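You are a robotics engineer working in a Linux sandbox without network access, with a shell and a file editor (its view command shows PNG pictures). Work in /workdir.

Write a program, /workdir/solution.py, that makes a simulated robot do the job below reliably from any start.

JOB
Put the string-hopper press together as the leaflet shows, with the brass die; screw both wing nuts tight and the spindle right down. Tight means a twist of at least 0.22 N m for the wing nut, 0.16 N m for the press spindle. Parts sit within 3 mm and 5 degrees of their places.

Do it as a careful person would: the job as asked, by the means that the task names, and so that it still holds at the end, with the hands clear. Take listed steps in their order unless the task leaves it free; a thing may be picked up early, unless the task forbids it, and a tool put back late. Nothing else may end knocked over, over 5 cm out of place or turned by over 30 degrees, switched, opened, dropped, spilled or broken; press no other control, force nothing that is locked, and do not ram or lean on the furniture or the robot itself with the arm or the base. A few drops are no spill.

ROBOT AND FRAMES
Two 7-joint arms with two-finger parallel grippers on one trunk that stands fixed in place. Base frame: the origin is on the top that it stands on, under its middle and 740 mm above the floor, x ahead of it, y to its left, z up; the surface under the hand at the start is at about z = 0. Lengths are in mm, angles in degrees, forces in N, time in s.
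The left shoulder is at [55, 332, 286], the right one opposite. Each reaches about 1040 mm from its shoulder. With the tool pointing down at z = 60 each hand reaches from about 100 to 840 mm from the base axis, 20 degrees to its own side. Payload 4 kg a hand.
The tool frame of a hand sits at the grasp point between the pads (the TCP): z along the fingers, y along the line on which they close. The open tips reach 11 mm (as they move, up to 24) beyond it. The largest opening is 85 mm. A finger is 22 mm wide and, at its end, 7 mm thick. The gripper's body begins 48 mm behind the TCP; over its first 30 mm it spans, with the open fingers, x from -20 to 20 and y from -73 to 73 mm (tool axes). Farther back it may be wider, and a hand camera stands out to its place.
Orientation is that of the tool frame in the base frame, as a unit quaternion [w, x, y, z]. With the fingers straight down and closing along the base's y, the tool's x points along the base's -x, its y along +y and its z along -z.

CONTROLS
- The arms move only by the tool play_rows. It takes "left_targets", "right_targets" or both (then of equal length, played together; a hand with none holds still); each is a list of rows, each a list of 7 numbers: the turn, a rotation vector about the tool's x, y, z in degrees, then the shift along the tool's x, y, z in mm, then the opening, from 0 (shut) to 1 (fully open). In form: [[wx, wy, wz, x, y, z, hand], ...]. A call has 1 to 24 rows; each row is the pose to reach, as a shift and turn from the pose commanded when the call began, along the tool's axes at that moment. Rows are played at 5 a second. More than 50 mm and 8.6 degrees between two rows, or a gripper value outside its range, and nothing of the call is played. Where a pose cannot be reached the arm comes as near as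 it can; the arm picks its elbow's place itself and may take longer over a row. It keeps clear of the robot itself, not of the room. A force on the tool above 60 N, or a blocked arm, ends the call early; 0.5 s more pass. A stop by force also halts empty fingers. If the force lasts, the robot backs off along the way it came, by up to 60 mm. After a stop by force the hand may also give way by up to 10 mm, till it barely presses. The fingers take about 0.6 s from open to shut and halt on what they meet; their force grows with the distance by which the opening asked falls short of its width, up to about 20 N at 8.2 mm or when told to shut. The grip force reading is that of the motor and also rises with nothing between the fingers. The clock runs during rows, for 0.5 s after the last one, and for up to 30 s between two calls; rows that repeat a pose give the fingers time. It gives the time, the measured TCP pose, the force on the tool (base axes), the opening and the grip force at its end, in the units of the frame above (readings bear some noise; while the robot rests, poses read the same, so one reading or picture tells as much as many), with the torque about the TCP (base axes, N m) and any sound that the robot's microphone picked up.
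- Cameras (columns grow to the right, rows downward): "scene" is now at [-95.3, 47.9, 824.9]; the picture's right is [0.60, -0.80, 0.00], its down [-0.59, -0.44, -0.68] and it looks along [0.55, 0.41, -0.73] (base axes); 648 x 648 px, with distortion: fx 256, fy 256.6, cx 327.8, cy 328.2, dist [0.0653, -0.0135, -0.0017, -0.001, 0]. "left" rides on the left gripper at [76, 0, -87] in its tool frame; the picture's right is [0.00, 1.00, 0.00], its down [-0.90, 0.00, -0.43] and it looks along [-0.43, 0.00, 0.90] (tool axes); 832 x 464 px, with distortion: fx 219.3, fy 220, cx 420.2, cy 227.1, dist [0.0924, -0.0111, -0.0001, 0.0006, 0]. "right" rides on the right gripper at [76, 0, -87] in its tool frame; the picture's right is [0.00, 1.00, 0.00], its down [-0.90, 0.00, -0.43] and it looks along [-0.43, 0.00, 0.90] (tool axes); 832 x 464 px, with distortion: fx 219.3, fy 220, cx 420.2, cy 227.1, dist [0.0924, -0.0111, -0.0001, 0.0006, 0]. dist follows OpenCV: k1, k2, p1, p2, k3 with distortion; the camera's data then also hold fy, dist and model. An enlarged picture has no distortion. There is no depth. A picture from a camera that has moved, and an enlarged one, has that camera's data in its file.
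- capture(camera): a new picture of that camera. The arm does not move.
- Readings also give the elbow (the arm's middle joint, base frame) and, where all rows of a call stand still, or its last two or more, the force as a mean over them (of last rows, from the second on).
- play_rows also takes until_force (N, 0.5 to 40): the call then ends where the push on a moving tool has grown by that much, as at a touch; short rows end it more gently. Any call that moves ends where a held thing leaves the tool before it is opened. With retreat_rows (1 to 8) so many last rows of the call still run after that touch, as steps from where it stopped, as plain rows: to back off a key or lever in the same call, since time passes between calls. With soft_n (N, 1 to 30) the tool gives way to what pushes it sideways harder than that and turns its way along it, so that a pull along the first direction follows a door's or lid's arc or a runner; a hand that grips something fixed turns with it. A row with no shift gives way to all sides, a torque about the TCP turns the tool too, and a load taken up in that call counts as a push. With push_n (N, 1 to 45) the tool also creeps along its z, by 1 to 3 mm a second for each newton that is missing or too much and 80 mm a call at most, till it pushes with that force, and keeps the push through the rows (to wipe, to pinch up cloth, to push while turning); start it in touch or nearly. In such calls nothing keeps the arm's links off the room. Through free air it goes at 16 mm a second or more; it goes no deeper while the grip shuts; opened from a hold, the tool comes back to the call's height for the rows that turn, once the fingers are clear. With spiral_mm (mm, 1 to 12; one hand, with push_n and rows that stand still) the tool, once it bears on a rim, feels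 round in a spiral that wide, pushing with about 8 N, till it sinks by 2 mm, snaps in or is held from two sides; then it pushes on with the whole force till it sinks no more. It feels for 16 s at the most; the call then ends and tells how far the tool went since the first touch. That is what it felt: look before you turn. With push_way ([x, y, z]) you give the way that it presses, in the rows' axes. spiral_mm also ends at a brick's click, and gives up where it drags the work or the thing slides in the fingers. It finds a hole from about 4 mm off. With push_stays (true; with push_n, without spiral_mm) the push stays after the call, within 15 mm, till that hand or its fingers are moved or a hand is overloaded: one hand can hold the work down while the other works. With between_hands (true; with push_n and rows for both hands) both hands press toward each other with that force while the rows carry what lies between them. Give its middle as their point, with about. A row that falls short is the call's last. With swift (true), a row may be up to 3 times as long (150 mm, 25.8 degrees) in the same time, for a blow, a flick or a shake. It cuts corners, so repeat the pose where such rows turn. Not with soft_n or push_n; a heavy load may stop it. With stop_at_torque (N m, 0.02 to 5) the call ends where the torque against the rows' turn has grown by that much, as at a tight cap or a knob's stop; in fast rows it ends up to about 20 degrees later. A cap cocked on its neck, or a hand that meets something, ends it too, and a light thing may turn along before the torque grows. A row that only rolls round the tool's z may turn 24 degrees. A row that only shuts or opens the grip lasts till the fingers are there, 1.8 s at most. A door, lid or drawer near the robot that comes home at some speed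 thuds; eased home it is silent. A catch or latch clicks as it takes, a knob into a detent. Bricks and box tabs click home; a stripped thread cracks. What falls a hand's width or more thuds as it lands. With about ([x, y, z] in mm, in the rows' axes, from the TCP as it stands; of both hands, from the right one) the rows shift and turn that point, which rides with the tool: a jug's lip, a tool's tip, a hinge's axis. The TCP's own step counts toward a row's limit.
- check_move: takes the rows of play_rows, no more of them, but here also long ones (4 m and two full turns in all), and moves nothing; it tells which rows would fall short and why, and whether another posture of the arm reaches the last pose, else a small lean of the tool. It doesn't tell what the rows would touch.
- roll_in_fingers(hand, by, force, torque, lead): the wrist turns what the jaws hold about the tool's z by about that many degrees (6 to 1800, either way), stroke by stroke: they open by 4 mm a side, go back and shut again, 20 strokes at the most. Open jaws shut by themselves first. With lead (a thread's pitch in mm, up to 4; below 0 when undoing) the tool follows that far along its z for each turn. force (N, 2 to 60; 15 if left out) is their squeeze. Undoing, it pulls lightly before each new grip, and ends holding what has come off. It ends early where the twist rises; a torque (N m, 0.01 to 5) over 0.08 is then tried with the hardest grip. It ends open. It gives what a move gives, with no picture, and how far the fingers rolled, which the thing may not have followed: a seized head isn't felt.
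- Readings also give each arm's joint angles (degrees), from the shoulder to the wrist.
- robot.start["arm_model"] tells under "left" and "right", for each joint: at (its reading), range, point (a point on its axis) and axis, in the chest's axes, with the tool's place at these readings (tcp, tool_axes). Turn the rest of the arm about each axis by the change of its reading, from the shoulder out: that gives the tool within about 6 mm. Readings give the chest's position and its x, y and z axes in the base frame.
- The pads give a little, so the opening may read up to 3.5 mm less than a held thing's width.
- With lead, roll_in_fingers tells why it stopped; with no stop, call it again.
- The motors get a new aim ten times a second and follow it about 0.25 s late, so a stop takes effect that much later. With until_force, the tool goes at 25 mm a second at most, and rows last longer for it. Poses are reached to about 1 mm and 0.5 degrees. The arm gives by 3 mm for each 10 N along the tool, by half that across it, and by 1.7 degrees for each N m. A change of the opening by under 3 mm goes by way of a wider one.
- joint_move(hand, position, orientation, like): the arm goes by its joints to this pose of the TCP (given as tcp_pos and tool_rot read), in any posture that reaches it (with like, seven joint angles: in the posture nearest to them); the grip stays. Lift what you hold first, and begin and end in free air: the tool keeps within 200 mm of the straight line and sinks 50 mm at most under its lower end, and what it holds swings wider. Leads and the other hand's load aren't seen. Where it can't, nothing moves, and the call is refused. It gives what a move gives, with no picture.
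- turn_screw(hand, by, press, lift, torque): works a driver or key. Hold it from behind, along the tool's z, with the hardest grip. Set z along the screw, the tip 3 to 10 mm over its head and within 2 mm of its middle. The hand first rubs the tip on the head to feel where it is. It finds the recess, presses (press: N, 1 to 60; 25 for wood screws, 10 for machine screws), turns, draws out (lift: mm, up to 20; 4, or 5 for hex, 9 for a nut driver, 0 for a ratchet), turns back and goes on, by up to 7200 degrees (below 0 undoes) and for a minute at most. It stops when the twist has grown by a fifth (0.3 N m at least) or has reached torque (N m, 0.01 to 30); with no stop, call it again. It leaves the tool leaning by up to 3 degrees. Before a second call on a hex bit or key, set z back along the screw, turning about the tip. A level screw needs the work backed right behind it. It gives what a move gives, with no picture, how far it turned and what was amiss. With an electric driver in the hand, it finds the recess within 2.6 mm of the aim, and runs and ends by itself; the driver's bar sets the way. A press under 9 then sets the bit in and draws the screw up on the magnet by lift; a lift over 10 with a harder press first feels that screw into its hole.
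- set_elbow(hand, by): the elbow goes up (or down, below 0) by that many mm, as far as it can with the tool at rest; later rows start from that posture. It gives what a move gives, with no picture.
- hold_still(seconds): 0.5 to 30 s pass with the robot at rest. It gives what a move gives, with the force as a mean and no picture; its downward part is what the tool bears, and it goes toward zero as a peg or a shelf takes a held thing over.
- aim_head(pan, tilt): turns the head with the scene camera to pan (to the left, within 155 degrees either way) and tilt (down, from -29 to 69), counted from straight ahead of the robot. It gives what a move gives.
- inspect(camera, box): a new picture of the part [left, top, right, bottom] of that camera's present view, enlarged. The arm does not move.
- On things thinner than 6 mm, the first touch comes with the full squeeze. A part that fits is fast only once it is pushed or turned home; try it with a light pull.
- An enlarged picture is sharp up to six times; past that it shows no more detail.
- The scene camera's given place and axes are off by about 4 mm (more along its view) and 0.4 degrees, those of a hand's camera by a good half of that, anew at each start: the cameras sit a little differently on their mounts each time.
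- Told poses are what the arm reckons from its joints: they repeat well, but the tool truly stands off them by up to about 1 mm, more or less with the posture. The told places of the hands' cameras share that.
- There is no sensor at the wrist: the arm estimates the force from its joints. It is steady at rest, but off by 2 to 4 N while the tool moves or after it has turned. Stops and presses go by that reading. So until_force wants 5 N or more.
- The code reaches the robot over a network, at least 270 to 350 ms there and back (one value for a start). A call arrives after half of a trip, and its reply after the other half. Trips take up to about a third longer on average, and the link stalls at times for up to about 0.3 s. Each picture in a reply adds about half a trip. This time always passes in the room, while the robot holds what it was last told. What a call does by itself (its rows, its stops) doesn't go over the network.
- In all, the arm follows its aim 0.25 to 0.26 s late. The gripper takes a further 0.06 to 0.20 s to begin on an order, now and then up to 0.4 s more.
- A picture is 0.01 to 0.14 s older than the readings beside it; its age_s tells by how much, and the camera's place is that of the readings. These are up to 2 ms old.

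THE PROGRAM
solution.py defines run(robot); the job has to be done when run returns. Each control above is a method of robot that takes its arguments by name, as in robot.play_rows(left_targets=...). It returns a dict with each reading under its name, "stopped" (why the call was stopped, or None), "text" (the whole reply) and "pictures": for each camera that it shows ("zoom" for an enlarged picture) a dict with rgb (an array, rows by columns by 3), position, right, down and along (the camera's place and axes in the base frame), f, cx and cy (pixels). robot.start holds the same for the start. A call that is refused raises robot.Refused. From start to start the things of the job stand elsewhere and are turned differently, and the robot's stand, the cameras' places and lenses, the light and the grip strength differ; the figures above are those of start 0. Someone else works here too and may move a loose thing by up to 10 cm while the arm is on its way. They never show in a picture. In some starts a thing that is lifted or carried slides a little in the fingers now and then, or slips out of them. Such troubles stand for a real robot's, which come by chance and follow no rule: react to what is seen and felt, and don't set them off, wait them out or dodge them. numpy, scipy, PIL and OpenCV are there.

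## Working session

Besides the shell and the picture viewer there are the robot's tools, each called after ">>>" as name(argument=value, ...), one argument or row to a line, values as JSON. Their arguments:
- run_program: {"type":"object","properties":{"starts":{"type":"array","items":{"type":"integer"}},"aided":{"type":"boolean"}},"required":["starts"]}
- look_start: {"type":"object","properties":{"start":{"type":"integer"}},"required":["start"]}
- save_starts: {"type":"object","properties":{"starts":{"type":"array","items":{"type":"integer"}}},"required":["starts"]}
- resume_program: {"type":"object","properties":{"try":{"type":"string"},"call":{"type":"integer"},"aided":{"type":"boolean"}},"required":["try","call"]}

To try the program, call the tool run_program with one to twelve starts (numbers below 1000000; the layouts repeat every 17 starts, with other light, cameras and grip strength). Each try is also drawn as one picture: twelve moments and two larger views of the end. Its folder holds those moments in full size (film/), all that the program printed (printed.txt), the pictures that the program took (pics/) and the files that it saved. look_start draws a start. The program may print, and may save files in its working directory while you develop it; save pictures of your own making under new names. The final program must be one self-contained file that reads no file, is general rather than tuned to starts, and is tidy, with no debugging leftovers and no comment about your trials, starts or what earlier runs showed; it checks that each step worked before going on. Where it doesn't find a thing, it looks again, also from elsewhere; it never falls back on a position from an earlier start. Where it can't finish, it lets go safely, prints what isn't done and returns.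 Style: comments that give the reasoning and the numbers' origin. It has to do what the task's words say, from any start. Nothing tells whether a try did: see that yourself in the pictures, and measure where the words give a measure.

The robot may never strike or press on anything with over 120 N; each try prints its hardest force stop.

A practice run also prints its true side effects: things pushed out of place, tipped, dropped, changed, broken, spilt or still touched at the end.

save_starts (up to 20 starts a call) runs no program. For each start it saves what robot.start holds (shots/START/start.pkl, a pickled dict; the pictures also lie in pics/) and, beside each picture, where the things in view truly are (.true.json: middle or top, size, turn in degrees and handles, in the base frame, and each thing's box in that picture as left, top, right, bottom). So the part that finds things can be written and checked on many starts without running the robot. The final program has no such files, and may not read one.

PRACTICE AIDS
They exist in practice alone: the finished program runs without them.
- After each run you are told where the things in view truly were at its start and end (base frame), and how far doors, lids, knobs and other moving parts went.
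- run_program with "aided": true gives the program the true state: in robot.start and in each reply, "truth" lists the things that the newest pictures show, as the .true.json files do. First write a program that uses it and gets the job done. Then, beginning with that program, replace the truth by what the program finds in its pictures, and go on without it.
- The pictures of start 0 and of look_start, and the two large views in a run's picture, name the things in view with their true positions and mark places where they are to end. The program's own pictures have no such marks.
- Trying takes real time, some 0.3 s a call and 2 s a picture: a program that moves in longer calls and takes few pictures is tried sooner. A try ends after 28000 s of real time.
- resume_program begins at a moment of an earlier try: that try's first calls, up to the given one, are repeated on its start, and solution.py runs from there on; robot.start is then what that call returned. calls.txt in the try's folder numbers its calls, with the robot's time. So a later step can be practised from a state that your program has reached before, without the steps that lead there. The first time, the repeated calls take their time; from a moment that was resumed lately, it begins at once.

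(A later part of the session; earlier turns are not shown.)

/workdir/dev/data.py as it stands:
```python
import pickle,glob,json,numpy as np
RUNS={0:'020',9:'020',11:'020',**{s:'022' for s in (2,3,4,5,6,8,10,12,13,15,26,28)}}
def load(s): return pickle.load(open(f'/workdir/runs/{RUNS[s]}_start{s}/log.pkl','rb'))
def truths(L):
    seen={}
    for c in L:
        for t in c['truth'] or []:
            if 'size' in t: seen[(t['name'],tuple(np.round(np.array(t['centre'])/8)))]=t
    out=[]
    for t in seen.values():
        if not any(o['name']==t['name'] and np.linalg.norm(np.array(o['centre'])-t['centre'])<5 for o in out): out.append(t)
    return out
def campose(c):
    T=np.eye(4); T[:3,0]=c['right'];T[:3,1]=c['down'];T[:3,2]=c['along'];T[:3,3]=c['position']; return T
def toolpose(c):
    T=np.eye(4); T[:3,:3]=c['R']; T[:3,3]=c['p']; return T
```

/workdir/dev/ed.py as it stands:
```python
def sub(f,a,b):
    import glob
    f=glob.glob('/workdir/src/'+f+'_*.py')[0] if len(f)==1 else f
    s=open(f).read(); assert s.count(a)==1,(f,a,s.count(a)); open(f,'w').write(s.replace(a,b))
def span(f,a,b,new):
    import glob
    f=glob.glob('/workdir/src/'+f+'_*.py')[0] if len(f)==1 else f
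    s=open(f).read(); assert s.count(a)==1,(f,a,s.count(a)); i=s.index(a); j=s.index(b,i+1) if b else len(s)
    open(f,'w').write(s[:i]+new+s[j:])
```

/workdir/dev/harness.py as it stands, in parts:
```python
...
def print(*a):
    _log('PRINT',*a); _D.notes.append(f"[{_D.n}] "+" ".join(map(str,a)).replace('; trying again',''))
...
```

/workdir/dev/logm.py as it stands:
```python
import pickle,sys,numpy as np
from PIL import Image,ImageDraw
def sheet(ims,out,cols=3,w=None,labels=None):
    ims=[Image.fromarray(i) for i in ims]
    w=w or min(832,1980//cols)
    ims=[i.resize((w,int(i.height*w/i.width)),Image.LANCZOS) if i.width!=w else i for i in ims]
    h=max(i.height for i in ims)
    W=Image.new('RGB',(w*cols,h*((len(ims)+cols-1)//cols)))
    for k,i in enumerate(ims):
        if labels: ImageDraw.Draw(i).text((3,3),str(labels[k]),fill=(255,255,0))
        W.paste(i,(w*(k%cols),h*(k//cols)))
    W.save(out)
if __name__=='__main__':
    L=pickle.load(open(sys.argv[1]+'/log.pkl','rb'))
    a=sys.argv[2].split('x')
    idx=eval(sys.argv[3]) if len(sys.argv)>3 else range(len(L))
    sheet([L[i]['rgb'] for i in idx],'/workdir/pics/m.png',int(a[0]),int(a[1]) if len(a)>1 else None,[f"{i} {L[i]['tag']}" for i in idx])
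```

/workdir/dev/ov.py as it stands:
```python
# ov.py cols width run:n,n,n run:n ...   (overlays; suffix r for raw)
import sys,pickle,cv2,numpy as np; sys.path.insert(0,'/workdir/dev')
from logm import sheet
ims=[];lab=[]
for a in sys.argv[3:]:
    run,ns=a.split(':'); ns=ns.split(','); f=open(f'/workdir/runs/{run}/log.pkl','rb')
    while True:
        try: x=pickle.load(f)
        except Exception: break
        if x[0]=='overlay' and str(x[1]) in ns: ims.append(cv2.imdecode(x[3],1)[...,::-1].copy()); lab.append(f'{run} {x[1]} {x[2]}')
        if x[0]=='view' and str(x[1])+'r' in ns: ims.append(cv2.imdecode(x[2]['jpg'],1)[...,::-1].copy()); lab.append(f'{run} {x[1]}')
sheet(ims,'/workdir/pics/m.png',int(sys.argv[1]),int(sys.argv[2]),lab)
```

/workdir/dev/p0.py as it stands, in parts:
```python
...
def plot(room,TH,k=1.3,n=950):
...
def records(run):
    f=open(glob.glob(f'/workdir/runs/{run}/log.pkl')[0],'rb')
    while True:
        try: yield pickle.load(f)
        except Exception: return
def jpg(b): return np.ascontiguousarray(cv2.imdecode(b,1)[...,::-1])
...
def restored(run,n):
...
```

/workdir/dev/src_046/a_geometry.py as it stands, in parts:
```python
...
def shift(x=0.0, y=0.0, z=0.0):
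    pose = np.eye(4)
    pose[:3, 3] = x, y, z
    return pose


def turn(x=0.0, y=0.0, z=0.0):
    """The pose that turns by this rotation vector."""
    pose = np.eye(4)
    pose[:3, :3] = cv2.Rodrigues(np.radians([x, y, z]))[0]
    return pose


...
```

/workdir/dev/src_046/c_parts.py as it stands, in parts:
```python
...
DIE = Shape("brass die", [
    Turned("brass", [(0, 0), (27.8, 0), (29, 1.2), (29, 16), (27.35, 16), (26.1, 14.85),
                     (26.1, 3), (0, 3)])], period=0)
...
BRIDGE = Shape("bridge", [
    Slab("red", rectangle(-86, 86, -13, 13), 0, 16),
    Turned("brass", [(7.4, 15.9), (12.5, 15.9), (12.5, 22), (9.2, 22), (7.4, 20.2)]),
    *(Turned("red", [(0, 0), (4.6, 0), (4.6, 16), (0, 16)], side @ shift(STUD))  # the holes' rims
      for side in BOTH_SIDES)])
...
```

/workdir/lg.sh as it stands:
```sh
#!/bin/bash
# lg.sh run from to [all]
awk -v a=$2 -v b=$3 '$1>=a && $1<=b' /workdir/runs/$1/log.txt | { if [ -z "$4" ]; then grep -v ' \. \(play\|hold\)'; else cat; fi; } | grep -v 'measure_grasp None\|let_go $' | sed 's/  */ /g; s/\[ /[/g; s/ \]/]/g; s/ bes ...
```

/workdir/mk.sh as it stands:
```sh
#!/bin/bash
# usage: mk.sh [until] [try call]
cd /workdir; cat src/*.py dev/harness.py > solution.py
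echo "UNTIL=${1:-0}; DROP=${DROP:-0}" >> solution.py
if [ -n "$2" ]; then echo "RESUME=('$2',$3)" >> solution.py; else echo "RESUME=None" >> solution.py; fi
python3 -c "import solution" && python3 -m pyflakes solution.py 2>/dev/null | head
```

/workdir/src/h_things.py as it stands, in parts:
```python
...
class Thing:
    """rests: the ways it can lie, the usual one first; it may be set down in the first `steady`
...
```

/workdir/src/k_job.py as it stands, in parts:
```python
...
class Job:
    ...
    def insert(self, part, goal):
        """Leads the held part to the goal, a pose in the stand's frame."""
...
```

View /workdir/runs/049_start323/film.png

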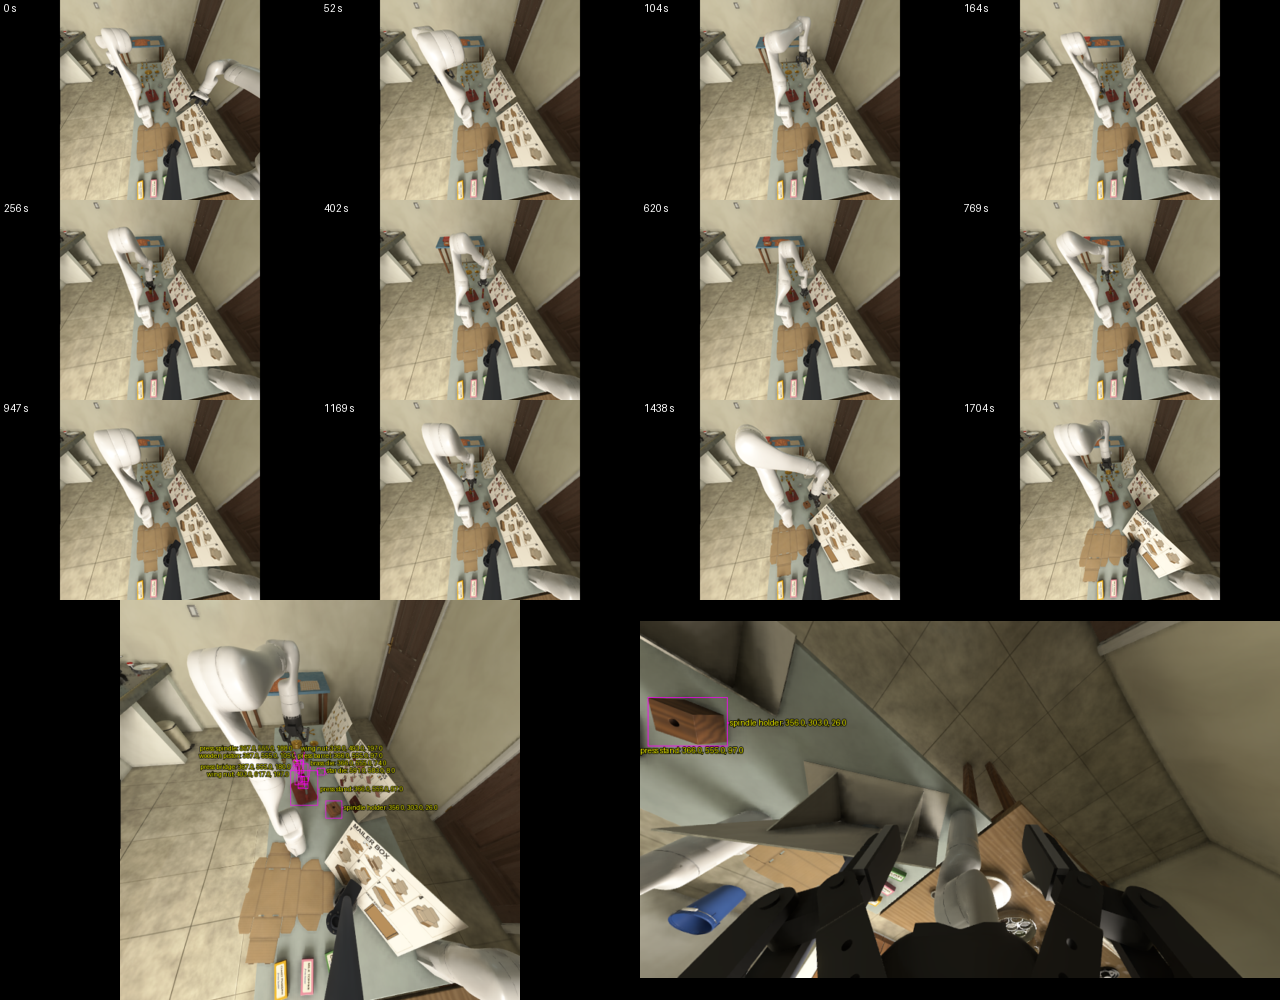

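```bash
cd /workdir && cat > /tmp/t3.py <<'EOF'
exec(open('/workdir/dev/p0.py').read())
ims=[]
for x in records('049_start323'):
    if x[0]=='view' and (650<x[1]<790 or x[1]<12):
        tr=[(t['name'][:18],t['centre'],t.get('yaw'),t.get('size')) for t in x[-2] if (t['name']=='leaflet' and t['centre'][1]<100) or t['name'] in('brown mailer left lid wing',)]
        if tr: print(x[1],tr)
        if x[1] in (672,685,709,743): ims.append(cv2.resize(jpg(x[2]['jpg']),(640,357)))
cv2.imwrite('/workdir/pics/m.png',np.vstack([np.hstack(ims[:2]),np.hstack(ims[2:4])])[...,::-1])
rb,TH,arms,room,pl=restored('049_start323',700)
TH[0].pose=shift(250,150)
cv2.imwrite('/workdir/pics/room.png',plot(room,TH[1:]+[TH[0]] if 0 else TH,0.9,900)[...,::-1])
EOF
python3 /tmp/t3.py
```

```text
9 [('leaflet', [222.0, -92.0, 133.0], -131.0, [420.0, 193.0, 265.0])]
655 [('brown mailer left ', [149.0, 172.0, 2.0], None, None)]
658 [('brown mailer left ', [149.0, 172.0, 2.0], None, None)]
671 [('leaflet', [222.0, -93.0, 133.0], -131.0, [420.0, 193.0, 265.0])]
672 [('leaflet', [222.0, -93.0, 133.0], -131.0, [420.0, 193.0, 265.0])]
673 [('leaflet', [222.0, -93.0, 133.0], -131.0, [420.0, 193.0, 265.0])]
693 [('brown mailer left ', [149.0, 172.0, 2.0], None, None), ('leaflet', [222.0, -93.0, 133.0], -131.0, [420.0, 193.0, 265.0])]
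696 [('brown mailer left ', [149.0, 172.0, 2.0], None, None), ('leaflet', [222.0, -93.0, 133.0], -131.0, [420.0, 193.0, 265.0])]
708 [('brown mailer left ', [100.0, 200.0, 2.0], None, None), ('leaflet', [181.0, -62.0, 133.0], -117.0, [420.0, 193.0, 265.0])]
709 [('brown mailer left ', [100.0, 200.0, 2.0], None, None), ('leaflet', [181.0, -62.0, 133.0], -117.0, [420.0, 193.0, 265.0])]
710 [('brown mailer left ', [100.0, 200.0, 2.0], None, None), ('leaflet', [181.0, -62.0, 133.0], -117.0, [420.0, 193.0, 265.0])]
711 [('brown mailer left ', [100.0, 200.0, 2.0], None, None), ('leaflet', [181.0, -62.0, 133.0], -117.0, [420.0, 193.0, 265.0])]
712 [('brown mailer left ', [100.0, 200.0, 2.0], None, None), ('leaflet', [181.0, -62.0, 133.0], -117.0, [420.0, 193.0, 265.0])]
713 [('brown mailer left ', [100.0, 200.0, 2.0], None, None), ('leaflet', [181.0, -62.0, 133.0], -117.0, [420.0, 193.0, 265.0])]
714 [('brown mailer left ', [100.0, 200.0, 2.0], None, None), ('leaflet', [181.0, -62.0, 133.0], -117.0, [420.0, 193.0, 265.0])]
721 [('leaflet', [181.0, -62.0, 133.0], -117.0, [420.0, 193.0, 265.0]), ('brown mailer left ', [100.0, 200.0, 2.0], None, None)]
738 [('brown mailer left ', [100.0, 200.0, 2.0], None, None), ('leaflet', [181.0, -68.0, 133.0], -117.0, [420.0, 193.0, 265.0])]
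742 [('leaflet', [181.0, -68.0, 133.0], -117.0, [420.0, 193.0, 265.0]), ('brown mailer left ', [100.0, 200.0, 2.0], None, None)]
743 [('leaflet', [181.0, -68.0, 133.0], -117.0, [420.0, 193.0, 265.0]), ('brown mailer left ', [100.0, 200.0, 2.0], None, None)]
744 [('leaflet', [181.0, -68.0, 133.0], -117.0, [420.0, 193.0, 265.0]), ('brown mailer left ', [100.0, 200.0, 2.0], None, None)]
745 [('leaflet', [181.0, -68.0, 133.0], -117.0, [420.0, 193.0, 265.0]), ('brown mailer left ', [100.0, 200.0, 2.0], None, None)]
746 [('leaflet', [181.0, -68.0, 133.0], -117.0, [420.0, 193.0, 265.0]), ('brown mailer left ', [100.0, 200.0, 2.0], None, None)]
747 [('leaflet', [181.0, -68.0, 133.0], -117.0, [420.0, 193.0, 265.0]), ('brown mailer left ', [100.0, 200.0, 2.0], None, None)]
748 [('leaflet', [181.0, -68.0, 133.0], -117.0, [420.0, 193.0, 265.0]), ('brown mailer left ', [100.0, 200.0, 2.0], None, None)]
754 [('brown mailer left ', [100.0, 200.0, 2.0], None, None), ('leaflet', [181.0, -68.0, 133.0], -117.0, [420.0, 193.0, 265.0])]
764 [('brown mailer left ', [32.0, 207.0, 2.0], None, None), ('leaflet', [123.0, -59.0, 133.0], -104.0, [420.0, 193.0, 265.0])]
767 [('brown mailer left ', [32.0, 207.0, 2.0], None, None), ('leaflet', [123.0, -59.0, 133.0], -104.0, [420.0, 193.0, 265.0])]Traceback (most recent call last):
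  File "/tmp/t3.py", line 8, in <module>
    cv2.imwrite('/workdir/pics/m.png',np.vstack([np.hstack(ims[:2]),np.hstack(ims[2:4])])[...,::-1])
                                      ~~~~~~~~~^^^^^^^^^^^^^^^^^^^^^^^^^^^^^^^^^^^^^^^^^^
    return _nx.concatenate(arrs, 0, dtype=dtype, casting=casting)
           ~~~~~~~~~~~~~~~^^^^^^^^^^^^^^^^^^^^^^^^^^^^^^^^^^^^^^^
ValueError: all the input array dimensions except for the concatenation axis must match exactly, but along dimension 1, the array at index 0 has size 1280 and the array at index 1 has size 640
```

View /workdir/pics/m.png

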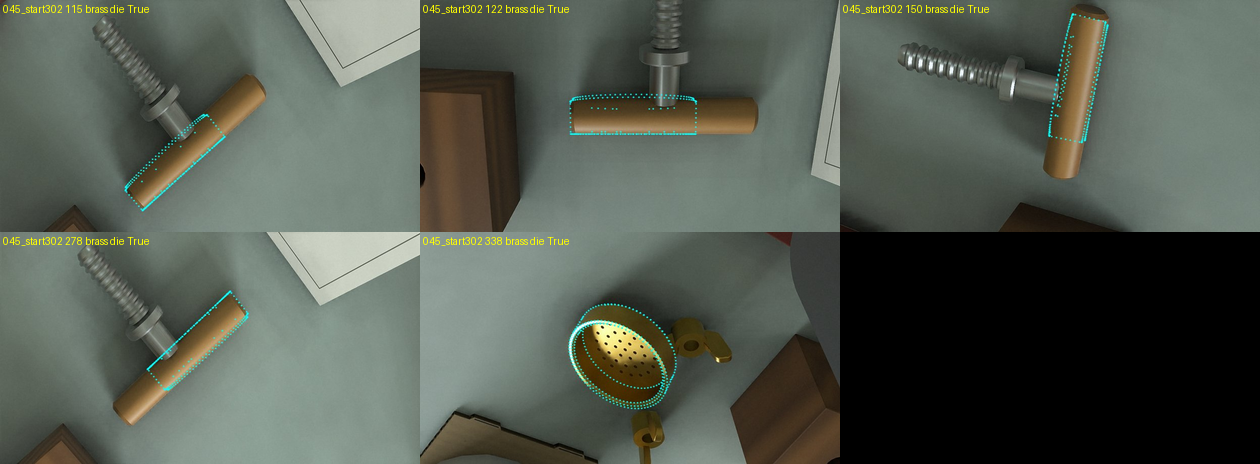

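View /workdir/pics/room.png

```text
The path /workdir/pics/room.png does not exist. Please provide a valid path.
```

```bash
cd /workdir && ./lg.sh 049_start318 756 856 1 | sed 's/ T \[[^]]*\]//' | grep -v "False\|hold\|change_to\|recover" | cut -c1-185; python3 dev/ov.py 3 420 049_start318:769,771,778,781,840,843,853,861,864
```

```text
 756 1413.6 recognise -> spindle True [306.8 229.3 16.6] h61.3 l96.3 m0.44 s0.64 p58 n32 | true [346. 207. 13.] y61.0 t96 err [0.3 0.5 -6.4]
 757 1418.2 . play [340. 211.8 26.1] F [1.4 0.3 0.4] w 27.2 q [40 53 23 99 -14 68 -161]
 758 1419.7 . play [340. 211.7 26.3] F [-0.6 -0.7 2.] w 13.5 q [40 53 23 99 -14 68 -161]
 758 1419.7 put spindle checkpoint 758
 758 1419.7 put spindle
 759 1419.7 next_move -> left w13.4 c0.0 [340. 211.7 26.3] h151.3 l144.0 => [405.8 498.7 213.6] h-76.9 l119.7 True
 759 1419.7 insert spindle
 761 1426.9 . play [383.3 373.4 129.1] F [0.4 0.2 -3.4] w 13.5 q [20 41 2 103 29 75 -65]
 762 1428.7 . play [388.9 401.3 221.5] F [-0.7 0.8 -1.5] w 29.2 q [15 32 -4 101 34 86 -40] heard: thud
 764 1431.5 . play [388.8 401.2 220.9] F [-0.2 1.3 -1.] w 0.0 q [15 32 -4 101 34 86 -40]
 764 1431.5 PRINT spindle: TESTDROP; trying again
 766 1434.3 . play [388.8 401.2 220.8] F [0.5 1. -1.8] w 14.0 q [15 32 -4 101 34 86 -40]
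 767 1435.8 . play [398.6 380.8 239.8] F [-0.3 1.1 -2.] w 14.0 q [17 32 -4 97 33 91 -39]
 767 1435.8 search spindle
 777 1455.0 . play [333.5 412.3 240.4] F [-0.6 -1.6 -2.1] w 14.0 q [-3 15 -4 108 17 77 -19]
 778 1456.8 . play [305.2 415.7 258.4] F [0.2 -2.8 -3.6] w 14.0 q [-17 -3 2 119 0 64 -1]
 779 1458.5 . play [305.4 415.7 258.4] F [0.7 -4. -3.5] w 84.8 q [-17 -3 2 119 0 64 -1]
 783 1459.8 recognise -> spindle True [258. 273.8 17.] h-173.9 l95.8 m0.52 s1.00 p128 n30 | true [252. 318. 13.] y-174.0 t96 err [1.1 0.1 -1.1]
 787 1471.3 . play [309.2 417.1 258.3] F [0. -1.6 -3.9] w 84.8 q [-17 -2 3 119 0 64 0]
 788 1473.0 . play [304.9 416.3 360.4] F [0.7 -3.9 -2.3] w 84.8 q [-16 -7 3 104 0 84 0]
 789 1476.0 . play [105.7 585.3 420.6] F [1.3 -2.1 -3.6] w 84.8 q [-41 -10 31 93 5 95 -8]
 791 1481.0 . play [405.1 -95.6 417.9] F [-2. -2.9 0.3] w 85.2 q [45 14 15 70 -4 97 4]
 792 1484.4 . play [269.1 189.1 358.4] F [-2.9 -2.5 1.] w 85.2 q [70 36 5 46 -3 98 2]
 794 1485.7 pads [1.9 1.9 -4.4] [-0.1 -0.1 -0.1] 0.87
 794 1485.7 pads [1.9 1.9 -4.4] [-0.1 -0.1 -0.1] 0.87
 794 1485.7 pads [1.9 1.9 -4.4] [-0.1 -0.1 -0.1] 0.88
 794 1485.7 pads [1.9 1.9 -4.4] [-0.1 -0.1 -0.1] 0.87
 794 1485.7 pads [1.9 1.9 -4.4] [-0.1 -0.1 -0.1] 0.88
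 794 1485.7 pads [1.9 1.9 -4.4] [-0.1 -0.1 -0.1] 0.87
 794 1485.7 pads [1.9 1.9 -4.4] [-0.1 -0.1 -0.1] 0.87
 796 1485.7 pick spindle w27.77053591352461 [254.6 288.2 26.4] h60.0 l165.0
 798 1492.5 . play [269.5 189.1 163.1] F [-3.4 -2.6 1.1] w 85.2 q [70 41 5 74 -4 66 3]
 799 1494.8 . play [267.5 244.9 122.3] F [-3. -2.8 0.1] w 85.2 q [75 45 7 74 -3 54 -6]
 800 1496.9 . play [242.2 266. 123.7] F [-1.8 -1.8 -0.7] w 85.2 q [79 42 8 81 -4 42 -11]
 802 1498.2 recognise -> spindle True [257.7 273.3 17.1] h-173.7 l95.8 m0.56 s1.00 p144 n20 | true [252. 318. 13.] y-174.0 t96 err [0.9 -0.2 -0.5]
 803 1501.0 . play [248.7 278.2 69.6] F [-3.3 -0.9 0.1] w 42.5 q [80 48 9 81 -5 37 -11]
 805 1502.4 recognise -> spindle True [257.5 273.5 17.1] h-173.8 l95.9 m0.56 s1.00 p145 n20 | true [252. 318. 13.] y-174.0 t96 err [0.6 -0.1 -0.6]
 806 1506.5 . play [253.3 288.1 26.3] F [0.3 -1. 0.5] w 42.5 q [78 53 8 80 -5 33 -10]
 807 1508.0 . play [253.5 287.8 26.9] F [-0.8 -0.7 0.7] w 13.2 q [79 53 8 80 -5 33 -10]
 807 1508.0 put spindle checkpoint 807
 807 1508.0 put spindle
 810 1511.5 . play [282.9 239.6 116.2] F [-0.8 -0.7 -0.5] w 13.2 q [79 42 13 84 -5 41 -19]
 811 1513.5 . play [348.2 168.5 76.6] F [-1.8 -0.7 7.7] w 13.2 q [78 43 21 94 -9 32 -34]
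 811 1513.5 PRINT spindle: the arm fell short of its pose; trying again
 813 1516.1 . play [347.6 168. 86.6] F [-0.4 0.9 -0.8] w 13.2 q [78 43 21 92 -8 35 -33]
 813 1516.1 put spindle checkpoint 813
 813 1516.1 put spindle
 816 1518.9 . play [346.9 168.2 75.] F [1. -1. 4.6] w 13.2 q [79 44 22 94 -10 32 -32]
 817 1520.4 . play [346.2 168.1 75.1] F [1.3 1.8 -0.1] w 13.2 q [79 44 22 93 -10 33 -33] stopped in row 3 (right hand): the force on the tool changed by as much as was asked; the comman
 818 1521.7 . play [345.3 167.6 75.2] F [-0.5 1.2 0.3] w 27.2 q [79 44 22 93 -10 33 -33]
 819 1523.3 . play [334.3 161.5 118.6] F [-1.3 1.7 -2.1] w 27.2 q [81 39 23 93 -8 39 -34]
 819 1523.3 search spindle
 823 1524.7 recognise -> spindle True [459.8 220.7 0.7] h-65.7 l42.1 m0.52 s1.00 p107 n30 | true [378. 183. 65.] y114.0 t96 err [54.8 24.4 -31.]
 823 1524.7 next_move -> left w18 c0.0 [399.6 191.1 74.9] h-65.7 l137.9 => [403.1 512.2 252.4] h-1.8 l180.0 True
 825 1531.8 . play [355.3 176.2 127.6] F [0.3 0.9 -1.1] w 27.2 q [74 43 19 80 -6 52 -22]
 826 1533.8 . play [333.2 158. 125.5] F [1.2 0.5 -0.5] w 27.2 q [64 43 7 78 -6 60 5]
 827 1535.9 . play [333.6 160.7 359.6] F [-0.3 -1.3 -0.3] w 27.2 q [64 36 9 46 -5 98 3]
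 828 1541.9 . play [320.4 -330. 422.] F [-0.7 0.3 -1.2] w 85.2 q [34 -9 28 93 4 96 -6]
 830 1546.1 . play [289.5 450.3 358.9] F [-1.3 -1.4 -0.7] w 84.8 q [-19 -7 7 104 1 84 -1]
 833 1547.5 next_move -> left w18 c0.0 [399.6 191.1 74.9] h-65.7 l137.9 => [403.1 512.2 252.4] h-1.8 l180.0 True
 833 1547.5 pick spindle w18 [399.6 191.1 74.9] h-65.7 l137.9
 835 1551.2 . play [290.2 452. 149.5] F [-0.5 -2.9 -2.9] w 84.8 q [-20 8 9 132 -2 40 3]
 836 1553.4 . play [333.9 405.8 149.1] F [1.1 -0.3 -1.7] w 84.8 q [11 17 3 128 29 48 -34]
 837 1555.8 . play [377.2 285.5 148.7] F [-1.2 1.1 -1.9] w 84.8 q [41 23 -4 131 54 52 -56]
 838 1557.8 . play [338.9 161.2 149.] F [0.5 0.8 0.3] w 84.8 q [59 24 -14 136 66 54 -63]
 840 1559.2 recognise -> spindle True [459.9 220.1 -0.2] h-65.4 l41.4 m0.66 s1.00 p119 n20 | true [378. 183. 65.] y114.0 t96 err [53.2 21.8 -31.4]
 841 1562.3 . play [374. 178.9 108.5] F [0.2 1.4 -0.6] w 32.5 q [55 31 -9 138 82 47 -73]
 843 1563.6 recognise -> spindle True [460.1 219.3 -0.9] h-65.8 l40.8 m0.68 s1.00 p122 n20 | true [378. 183. 65.] y114.0 t96 err [55.4 24.1 -31.8]
 844 1567.9 . play [394.1 188. 84.6] F [-2.5 -4.2 1.] w 32.8 q [51 35 -7 140 93 44 -81] stopped in row 10 (left hand): the force on the tool changed by as much as was asked; the command
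 844 1567.9 PRINT spindle: stopped in row 10 (left hand): the force on the tool changed by as much as was asked; the commanded pose now lies on the row's line, as far along as the tool 
 846 1570.7 . play [373.8 180.9 106.4] F [-0.7 -2.6 -0.7] w 31.5 q [54 31 -9 140 84 46 -76]
 846 1570.7 search spindle
 848 1573.1 . play [385.9 268.6 137.] F [-0.8 -1.8 -0.2] w 31.5 q [41 24 -6 133 61 47 -56]
 849 1575.3 . play [334.9 281.9 131.1] F [-2.1 -3.1 -0.2] w 31.5 q [15 16 -10 129 22 42 -24]
 850 1577.3 . play [334.2 253.5 249.9] F [0.9 -3.2 -1.7] w 31.5 q [0 1 -16 117 1 62 -1]
 851 1578.7 . play [334.6 253.5 249.5] F [1. -3.5 -1.2] w 85.2 q [0 2 -16 116 1 62 -1]
```

View /workdir/pics/m.png

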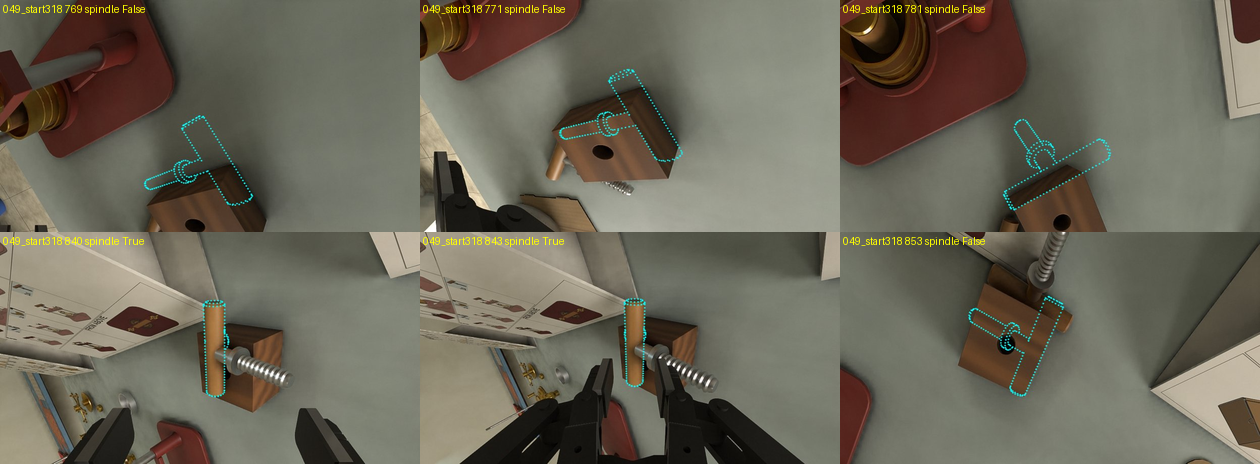

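```bash
cd /workdir; python3 dev/c3.py; ./lg.sh 049_start315 266 510 | grep "PRINT\|next_move\|True" | cut -c1-170 | head -30;  ./lg.sh 049_start315 268 273 1 | sed 's/ T \[[^]]*\]//' | cut -c1-150
```

```text
piston natural heights [84, 89, 118, 145, 160, 183, 225, 225, 225, 227, 228, 229, 230]
    0 110 n 2 upright 0 dist [ 90 129] lost 0
    110 175 n 12 upright 8 dist [ 51 120] lost 0
    175 400 n 17 upright 6 dist [ 58 127] lost 1
brass die natural heights [43, 69, 84, 90, 115, 125, 135, 167, 240, 242]
    0 110 n 8 upright 6 dist [27 53] lost 0
    110 175 n 17 upright 11 dist [36 79] lost 0
    175 400 n 9 upright 8 dist [45 86] lost 0
wing nut natural heights [47, 52, 65, 74, 94, 124, 169, 185, 197, 202]
    0 110 n 30 upright 20 dist [44 86] lost 0
    110 175 n 14 upright 9 dist [25 87] lost 1
    175 400 n 9 upright 6 dist [33 62] lost 0
bridge natural heights [63, 87, 101, 120, 138, 147, 179, 239, 255, 259, 297]
    0 110 n 9 upright 9 dist [12 46] lost 0
    110 175 n 6 upright 4 dist [30 49] lost 0
    175 400 n 20 upright 14 dist [37 80] lost 0
barrel natural heights [140, 141, 145, 188]
    0 110 n 6 upright 6 dist [24 60] lost 0
    110 175 n 15 upright 14 dist [20 60] lost 0
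    175 400 n 11 upright 4 dist [ 89 999] lost 2
spindle natural heights [225]
    0 110 n 4 upright 0 dist [40 51] lost 0
    110 175 n 6 upright 0 dist [ 64 100] lost 0
    175 400 n 8 upright 1 dist [216 266] lost 0
 268 397.9 next_move -> right w26 c0.0 [320. -298.5 28.6] h90.8 l165.1 => [196.6 -402. 198.1] h-95.1 l164.9 True
 273 409.1 PRINT bridge: TESTDROP; trying again
 278 414.9 recognise -> bridge True [237.6 -479.3 28.7] h149.5 l94.4 m0.70 s0.74 p266 n145 | true [248. -472. 53.] y147.0 t102 err [-4.9 2.1 -25.2]
 282 414.9 next_move -> right w16 c3 [276.2 -491.6 41.5] h141.7 l118.9 => [289.8 -608. 125.3] h-45.0 l150.0 False
 291 437.2 recognise -> bridge True [215.2 -466.6 29.7] h151.1 l96.4 m0.51 s0.87 p118 n158 | true [248. -472. 53.] y147.0 t102 err [-27.5 14.9 -24.5]
 291 437.2 PRINT bridge: it is not where it was; trying again
 302 460.6 recognise -> bridge True [238.4 -470.3 23.3] h145.0 l85.3 m0.81 s0.77 p292 n115 | true [248. -472. 53.] y147.0 t102 err [-6.7 13.1 -29.3]
 306 460.6 next_move -> right w16 c3 [274.5 -487.2 37.9] h153.2 l119.7 => [289.8 -608. 125.3] h-45.0 l150.0 False
 316 485.0 recognise -> bridge True [237.4 -470.7 23.8] h146.1 l85.8 m0.53 s0.86 p163 n158 | true [248. -472. 53.] y147.0 t102 err [-3.7 11.8 -29.2]
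 319 497.7 recognise -> bridge True [227. -451.3 99.3] h-8.4 l84.6 m0.50 s0.88 p154 n158 | true [248. -472. 53.] y147.0 t102 err [-12.2 17. -25.3]
 319 497.7 PRINT bridge: it is not where it was; trying again
 355 591.8 recognise -> bridge True [231.7 -497.6 16.] h160.9 l99.2 m0.54 s0.87 p183 n156 | true [248. -472. 53.] y147.0 t102 err [-9.6 -9.4 -25.]
 355 591.8 next_move -> ? AttributeError("'NoneType' object has no attribute 'arm'")
 355 591.8 next_move -> ? AttributeError("'NoneType' object has no attribute 'arm'")
 355 591.8 PRINT bridge: the hands find no way to move it; trying again
 363 621.7 recognise -> bridge True [242.8 -467. 29.3] h-34.0 l158.2 m0.62 s0.71 p200 n24 | true [248. -472. 53.] y147.0 t102 err [-0.8 9.1 -39.]
 367 621.7 next_move -> right w26 c0.0 [248.9 -473.4 39.7] h-27.5 l129.2 => [298.4 -588.2 90.5] h-150.0 l120.0 False
 373 642.4 PRINT bridge: it is not where it was; trying again
 396 704.4 recognise -> bridge True [224.5 -474.2 28.3] h151.0 l97.2 m0.55 s0.84 p184 n156 | true [248. -472. 53.] y147.0 t102 err [-18.2 7.3 -26.1]
 400 704.4 next_move -> right w16 c3 [263.3 -484.6 42.] h139.1 l120.7 => [289.8 -608. 125.3] h-45.0 l150.0 False
 410 750.1 recognise -> bridge True [224.1 -471.9 28.5] h150.3 l96.2 m0.68 s0.88 p230 n158 | true [248. -472. 53.] y147.0 t102 err [-3. -6.2 -26.1]
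 413 762.4 recognise -> bridge True [227.7 -472.7 27.1] h149.2 l93.8 m0.56 s0.91 p195 n158 | true [248. -472. 53.] y147.0 t102 err [-14.7 8.8 -26.6]
 417 775.9 PRINT bridge: the fingers did not close on it; trying again
 428 793.7 recognise -> bridge True [226.5 -476.2 29.3] h150.6 l97.2 m0.60 s0.88 p204 n157 | true [250. -473. 53.] y147.0 t97 err [-5.8 -7.8 -26.1]
 432 793.7 next_move -> right w16 c3 [265.7 -487.2 41.5] h138.0 l118.6 => [289.8 -608. 125.3] h-45.0 l150.0 False
 440 818.7 recognise -> bridge True [226.5 -447.7 101.1] h-92.6 l95.1 m0.67 s0.86 p227 n158 | true [250. -473. 53.] y147.0 t97 err [-7.9 -5. -24.4]
 440 818.7 PRINT bridge: it is not where it was; trying again
 466 858.5 recognise -> bridge True [-40.2 -203.3 19.5] h-87.3 l171.4 m0.51 s1.00 p174 n24 | true [250. -473. 53.] y147.0 t97 err [-289. 268.5 -44.3]
 466 858.5 next_move -> ? AttributeError("'NoneType' object has no attribute 'arm'")
 466 858.5 next_move -> ? AttributeError("'NoneType' object has no attribute 'arm'")
 268 397.9 next_move -> right w26 c0.0 [320. -298.5 28.6] h90.8 l165.1 => [196.6 -402. 198.1] h-95.1 l164.9 True
 268 397.9 insert bridge
 270 404.6 . play [263.5 -428.8 242.] F [1.4 1.5 -2.3] w 25.9 q [-19 0 -10 122 13 68 6]
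 271 406.4 . play [224.8 -437.2 241.8] F [1.1 -0.4 0.8] w 41.5 q [-26 -3 -3 124 7 70 -12]
 272 407.7 . hold [225.3 -437.2 242.] F [0.7 1.6 1.1] w 41.5 q [-26 -3 -3 124 7 70 -12]
 273 409.1 . play [225.2 -437.4 242.] F [0. 2.4 0.5] w 0.0 q [-26 -3 -3 124 6 70 -12]
 273 409.1 PRINT bridge: TESTDROP; trying again
 273 409.1 recover 
```

```bash
cd /workdir && python3 - <<'EOF'
import sys; sys.path.insert(0,'dev')
from ed import sub
sub('h',"""        Thing(DIE, [upright, sideways, upside_down, turn(y=28), turn(y=152)],
""","""        Thing(DIE, [upright, sideways, upside_down, *propped_up[::2]],
""")
sub('h',"""        Thing(BRIDGE, [upright, sideways, turn(x=90), upside_down],
""","""        Thing(BRIDGE, [upright, sideways, turn(x=90), upside_down, *propped_up],
""")
sub('h',"BRIDGE_SEAT, entry=25, least_match=0.5),","BRIDGE_SEAT, entry=25, steady=4, least_match=0.5),")
sub('h',"""    # A fallen nut lies on its body""","""    # A fallen part may have one end up on something. A fit makes up for some 14 degrees.
    propped_up = [turn(y=28) @ turn(x=roll) for roll in (0, 90, 180, 270)]
    # A fallen nut lies on its body""")
EOF
(python3 dev/r1.py "04[3-5]*" "bridge" > /tmp/ra.txt 2>&1 &) ; time timeout 560 python3 dev/r1.py 049_start315 bridge "range(0,520)"
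```

```text
49_start315 278 bridge look True -> True [ 5.8 -1.1  9.3] 102 95
49_start315 291 bridge look True -> False
49_start315 302 bridge look True -> True [ 9.3 -2.1 12.2] 102 85
49_start315 316 bridge look True -> False
49_start315 319 bridge look True -> True [-14.7  29.4  47.1] 102 84
49_start315 329 bridge look False -> True [ 0.1 -9.3 11.2] 102 94
49_start315 341 bridge look False -> True [-1.   0.  -2.6] 102 103
49_start315 343 bridge scan False -> True [ 3.7  0.2 12. ] 102 88
49_start315 345 bridge scan False -> True [15.6 -6.1 11.7] 102 90
49_start315 347 bridge scan False -> True [ 3.8 -0.  12.4] 102 88
49_start315 353 bridge look False -> True [ 0.6 -0.4  0.4] 102 102
49_start315 355 bridge scan True -> False
49_start315 361 bridge look False -> True [-0.  -0.2 -1.6] 102 102
49_start315 363 bridge scan True -> True [ 3.  -4.3  8.2] 102 103
49_start315 381 bridge look False -> True [-13.1 -14.6 -38.5] 102 99
49_start315 383 bridge scan False -> True [-2.6 -4.2  5. ] 102 154
49_start315 392 bridge look False -> True [ 6.5 -1.3 10.1] 102 97
49_start315 394 bridge scan False -> True [12.7 -4.8  9.5] 102 97
49_start315 396 bridge scan True -> True [-12.8   2.8 -26.6] 102 99
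49_start315 410 bridge look True -> True [ 0.6  1.5 -0.1] 102 96
49_start315 413 bridge look True -> False
49_start315 428 bridge look True -> False
49_start315 440 bridge look True -> True [ 2.9 -0.1  7.2] 97 95
49_start315 466 bridge scan True -> False
49_start315 471 bridge look True -> True [-289.4  272.4  -45.6] 97 172
49_start315 494 bridge scan True -> False
49_start315 505 bridge look True -> True [-8.7 28.3 48.4] 97 93
49_start315 514 bridge look False -> True [-0.7 -1.  -1.5] 97 97
62 calls
real	7m7.983s
user	7m2.726s
sys	0m0.230s
```

```bash
cd /workdir && cat /tmp/ra.txt; pgrep -f r1.py; ./mk.sh 4 049_start315 $(grep "put bridge checkpoint" runs/049_start315/log.txt | head -1 | awk '{print $1}'); tail -1 solution.py; (python3 dev/r1.py "036*" "bridge" > /tmp/rb.txt 2>&1 &)
```

```text
45_start300 340 bridge look True -> True [-0.   0.7  5.4] 180 178
45_start300 372 bridge scan False -> True [ 0.5  0.3 -3.2] 0 3
45_start309 318 bridge look True -> True [-0.4 12.  54. ] 90 82
45_start309 392 bridge look True -> False
45_start309 398 bridge look True -> True [ -4.7  -1.9 -10.8] 90 91
45_start309 404 bridge look True -> False
45_start309 420 bridge look True -> True [ 1.5 -2.  -3.1] 90 90
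45_start309 423 bridge look True -> True [ 2.9 -8.4 -3.8] 90 86
45_start309 443 bridge look True -> True [ 3.4 -0.3  0.6] 0 2
86 calls
RESUME=('049_start315',267)
```

>>> resume_program(
  try="049_start315",
  call=273,
  aided=true,
)

```text
start 315: the program ran to its end; ended at 544 s after 67 calls; force stops 0; side effects: none; picture: runs/050_start315/film.png
truly, at the start (base frame, mm): press stand middle [197.0, -400.0, 97.0], turned 85.0 degrees; brass die middle [140.0, -570.0, 8.0], turned 52.0 degrees; press barrel middle [272.0, -569.0, 28.0], turned 174.0 degrees; wooden piston middle [65.0, -681.0, 36.0], turned 67.0 degrees; press bridge middle [319.0, -300.0, 11.0], turned -89.0 degrees; wing nut middle [356.0, -117.0, 12.0], turned 117.0 degrees; wing nut middle [249.0, -210.0, 12.0], turned 28.0 degrees; press spindle middle [72.0, -116.0, 13.0], turned 174.0 degrees; oil cup middle [318.0, -719.0, 14.0], turned 65.0 degrees; brown mailer left front ear middle [326.0, 13.0, 2.0], turned to -0.0 degrees (shut 90.0, open 0.0); oil cup middle [232.0, -714.0, 14.0], turned 120.0 degrees; brown mailer front wall middle [327.0, 130.0, 2.0], turned to 0.0 degrees (shut 90.0, open 0.0); oil cup middle [319.0, -809.0, 14.0], turned 100.0 degrees; lotus knob middle [135.0, -725.0, 27.0], turned -90.0 degrees; brown mailer left inner wall middle [240.0, -64.0, 2.0], turned to 0.0 degrees (shut 90.0, open 0.0); brown mailer left wall top middle [240.0, -30.0, 2.0], turned to 0.0 degrees (shut 90.0, open 0.0)
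truly, at the end (base frame, mm): press stand middle [197.0, -400.0, 97.0], turned 85.0 degrees; brass die middle [198.0, -399.0, 74.0], turned 72.0 degrees; press barrel middle [199.0, -398.0, 97.0], turned -175.0 degrees; wooden piston middle [199.0, -399.0, 105.0], turned 23.0 degrees; press bridge middle [197.0, -401.0, 180.0], turned -95.0 degrees; wing nut middle [356.0, -117.0, 12.0], turned 117.0 degrees; wing nut middle [249.0, -210.0, 12.0], turned 28.0 degrees; press spindle middle [72.0, -116.0, 13.0], turned 174.0 degrees; oil cup middle [232.0, -714.0, 14.0], turned 120.0 degrees; oil cup middle [318.0, -719.0, 14.0], turned 65.0 degrees; star die middle [45.0, -580.0, 8.0], turned -90.0 degrees; lotus knob middle [135.0, -725.0, 27.0], turned -90.0 degrees; brown mailer right inner wall middle [240.0, 324.0, 2.0], turned to 0.0 degrees (shut 90.0, open 0.0); brown mailer right front ear middle [326.0, 247.0, 2.0], turned to -0.0 degrees (shut 90.0, open 0.0); brown mailer right wall top middle [240.0, 290.0, 2.0], turned to 0.0 degrees (shut 90.0, open 0.0); brown mailer right outer wall middle [240.0, 257.0, 2.0], turned to -0.0 degrees (shut 90.0, open 0.0)
truly, parts that move: brown mailer left front ear turns from 90 (shut) to 0 (open) degrees: -0 at the start, -0 to -0 on the way, -0 at the end; brown mailer front wall turns from 90 (shut) to 0 (open) degrees: 0 at the start, 0 to 0 on the way, 0 at the end; brown mailer left inner wall turns from 90 (shut) to 0 (open) degrees: 0 at the start, 0 to 0 on the way, 0 at the end; brown mailer left wall top turns from 90 (shut) to 0 (open) degrees: 0 at the start, 0 to 0 on the way, 0 at the end; brown mailer left outer wall turns from 90 (shut) to 0 (open) degrees: -0 at the start, -0 to -0 on the way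, -0 at the end; brown mailer back wall turns from 90 (shut) to 0 (open) degrees: -0 at the start, -0 to -0 on the way, -0 at the end; brown mailer right inner wall turns from 90 (shut) to 0 (open) degrees: 0 at the start, 0 to 0 on the way, 0 at the end; brown mailer right front ear turns from 90 (shut) to 0 (open) degrees: -0 at the start, -0 to -0 on the way, -0 at the end
[334] Not done: wing nut, wing nut, spindle cpu 42 mem 157
```

```bash
cd /workdir && grep bridge /tmp/replay.txt; echo; cat /tmp/rb.txt; ./lg.sh 045_start309 305 445 | grep "PRINT\|True" | grep -v next_move | cut -c1-170; python3 dev/ov.py 3 420 045_start309:318,392,398,404,420,423
```

```text
45_start300 340 bridge look True -> True [-0.   0.7  5.4] 180 178
45_start300 372 bridge scan False -> True [ 0.5  0.3 -3.2] 0 3
45_start309 318 bridge look True -> False
45_start309 392 bridge look True -> False
45_start309 398 bridge look True -> True [ -4.7  -1.9 -10.8] 90 91
45_start309 404 bridge look True -> False
45_start309 420 bridge look True -> True [ 1.5 -2.  -3.1] 90 90
45_start309 423 bridge look True -> True [ 2.9 -8.4 -3.8] 90 86
45_start309 443 bridge look True -> True [ 3.4 -0.3  0.6] 0 2

36_start114 421 bridge look False -> True [ 1.9  2.6 51.9] 90 91
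36_start114 463 bridge look False -> True [ 0.1  0.3 -1.3] 90 90
36_start114 466 bridge scan False -> True [ 0.2  0.3 -1.5] 90 90
36_start114 469 bridge scan False -> True [ 0.2 -0.3  1.3] 90 90
36_start114 475 bridge look False -> True [ 1.2 -2.2  8.3] 90 85
36_start114 477 bridge scan False -> True [ 1.  -0.7  4.9] 90 90
36_start114 487 bridge look False -> True [-0.2 -0.3 -1.1] 90 89
36_start114 492 bridge scan False -> True [-0.  -0.2 -0.8] 90 89
36_start114 499 bridge look False -> True [0.4 0.2 0.3] 90 89
36_start114 504 bridge scan False -> True [ 0.2 -0.  -0.5] 90 89
36_start114 522 bridge look False -> True [ 1.5 -0.8 -1.8] 90 90
36_start114 546 bridge look False -> True [-1.3  1.2 -3.2] 90 89
36_start114 549 bridge scan False -> True [-1.3  0.9 -3. ] 90 88
36_start114 551 bridge scan False -> True [-1.5  1.2 -2.2] 90 90
36_start114 559 bridge look False -> True [ 0.9 -1.3 -1.5] 90 89
36_start114 571 bridge look True -> True [ 1.8  0.1 -2.7] 90 90
36_start114 637 bridge look False -> True [0.5 0.4 0.1] 90 90
36_start114 641 bridge scan False -> True [0.5 0.4 0. ] 90 89
36_start114 649 bridge look False -> True [ 0.1 -0.4 -0.6] 90 89
36_start114 679 bridge look False -> True [ 0.7 -0.2 -0.4] 90 90
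36_start114 691 bridge look False -> True [ 0.3 -0.6 -0.7] 90 90
36_start114 721 bridge look False -> True [ 0.1 -0.4 -0.6] 90 89
36_start114 771 bridge look True -> True [ 5.2  4.2 -1.7] 90 89
36_start114 790 bridge look True -> True [-0.9  0.7 -2.8] 90 89
36_start114 809 bridge look False -> True [ 0.7 -0.4 -0.7] 90 90
 305 451.4 recognise -> bridge True [498.9 468.6 -0.6] h51.7 l0.2 m0.79 s1.00 p363 n14 | true [499. 469. 11.] y52.0 t0 err [-0.1 -0.5 -0.6]
 313 465.7 PRINT bridge: TESTDROP; trying again
 318 471.1 recognise -> bridge True [496.8 476.4 21.4] h-139.8 l170.4 m0.66 s1.00 p269 n157 | true [494. 478. 13.] y41.0 t90 err [-0.3 1. 7.2]
 332 489.9 recognise -> bridge True [486.4 484.9 11.8] h41.0 l89.9 m0.74 s0.96 p238 n14 | true [494. 478. 13.] y41.0 t90 err [-0.4 -1.4 -1.2]
 332 489.9 PRINT bridge: it is not where it was; trying again
 340 501.9 recognise -> bridge True [488.6 485.2 10.7] h40.9 l85.9 m0.85 s0.75 p312 n13 | true [494. 478. 13.] y41.0 t90 err [1.8 -1.1 -1.5]
 348 512.8 recognise -> bridge True [486.4 486. 11.6] h40.9 l90.5 m0.77 s1.00 p370 n14 | true [494. 478. 13.] y41.0 t90 err [-0.4 -0.3 -1.5]
 351 517.4 recognise -> bridge True [486.5 486. 11.5] h40.9 l90.5 m0.76 s1.00 p366 n14 | true [494. 478. 13.] y41.0 t90 err [-0.3 -0.3 -1.6]
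 361 536.5 PRINT bridge: it has shifted in the fingers; trying again
 373 553.6 PRINT bridge: the stand is not where it was; trying again
 378 562.8 PRINT bridge: stopped in row 6 (left hand): the held thing left the tool; the commanded pose is now the measured one; trying again
 387 573.9 recognise -> stand True [374.1 536.2 -0.] h35.8 l0.2 m0.50 s0.70 p443 n16 | true [373. 537. 97.] y-144.0 t0 err [0.8 -0.6 -0.2]
 392 581.4 recognise -> bridge True [251.2 504. 5.2] h-70.1 l90.8 m0.77 s0.75 p259 n151 | true [243. 500. 13.] y-70.0 t90 err [-2.1 0.3 -7.9]
 392 581.4 PRINT bridge: the hands find no way to move it; trying again
 398 600.2 recognise -> bridge True [248.7 501.9 2.6] h-70.0 l90.9 m0.83 s0.83 p330 n13 | true [243. 500. 13.] y-70.0 t90 err [-4.6 -1.8 -10.6]
 398 600.2 PRINT bridge: the hands find no way to move it; trying again
 404 610.5 recognise -> bridge True [256.6 497.8 0.1] h-70.0 l91.1 m0.86 s1.00 p407 n25 | true [243. 500. 13.] y-70.0 t90 err [3.3 -5.9 -13.1]
 404 610.5 PRINT bridge: the hands find no way to move it; trying again
 411 624.5 recognise -> bridge True [252.8 503.7 10.4] h-69.2 l90.7 m0.70 s0.77 p231 n13 | true [243. 500. 13.] y-70.0 t90 err [-0.5 -0.2 -2.8]
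 420 638.4 recognise -> bridge True [254.8 501.7 10.] h-70.0 l90.2 m0.82 s1.00 p384 n14 | true [243. 500. 13.] y-70.0 t90 err [1.9 -3.1 -4.2]
 423 642.9 recognise -> bridge True [256.2 495.4 8.5] h-70.0 l85.9 m0.72 s1.00 p291 n14 | true [243. 500. 13.] y-70.0 t90 err [2.9 -8.3 -3.7]
 443 680.0 recognise -> bridge True [376.6 536.4 169.6] h36.1 l1.9 m0.70 s0.82 p230 n2 | true [373. 537. 180.] y36.0 t0 err [3.3 -0.4 0.6]
```

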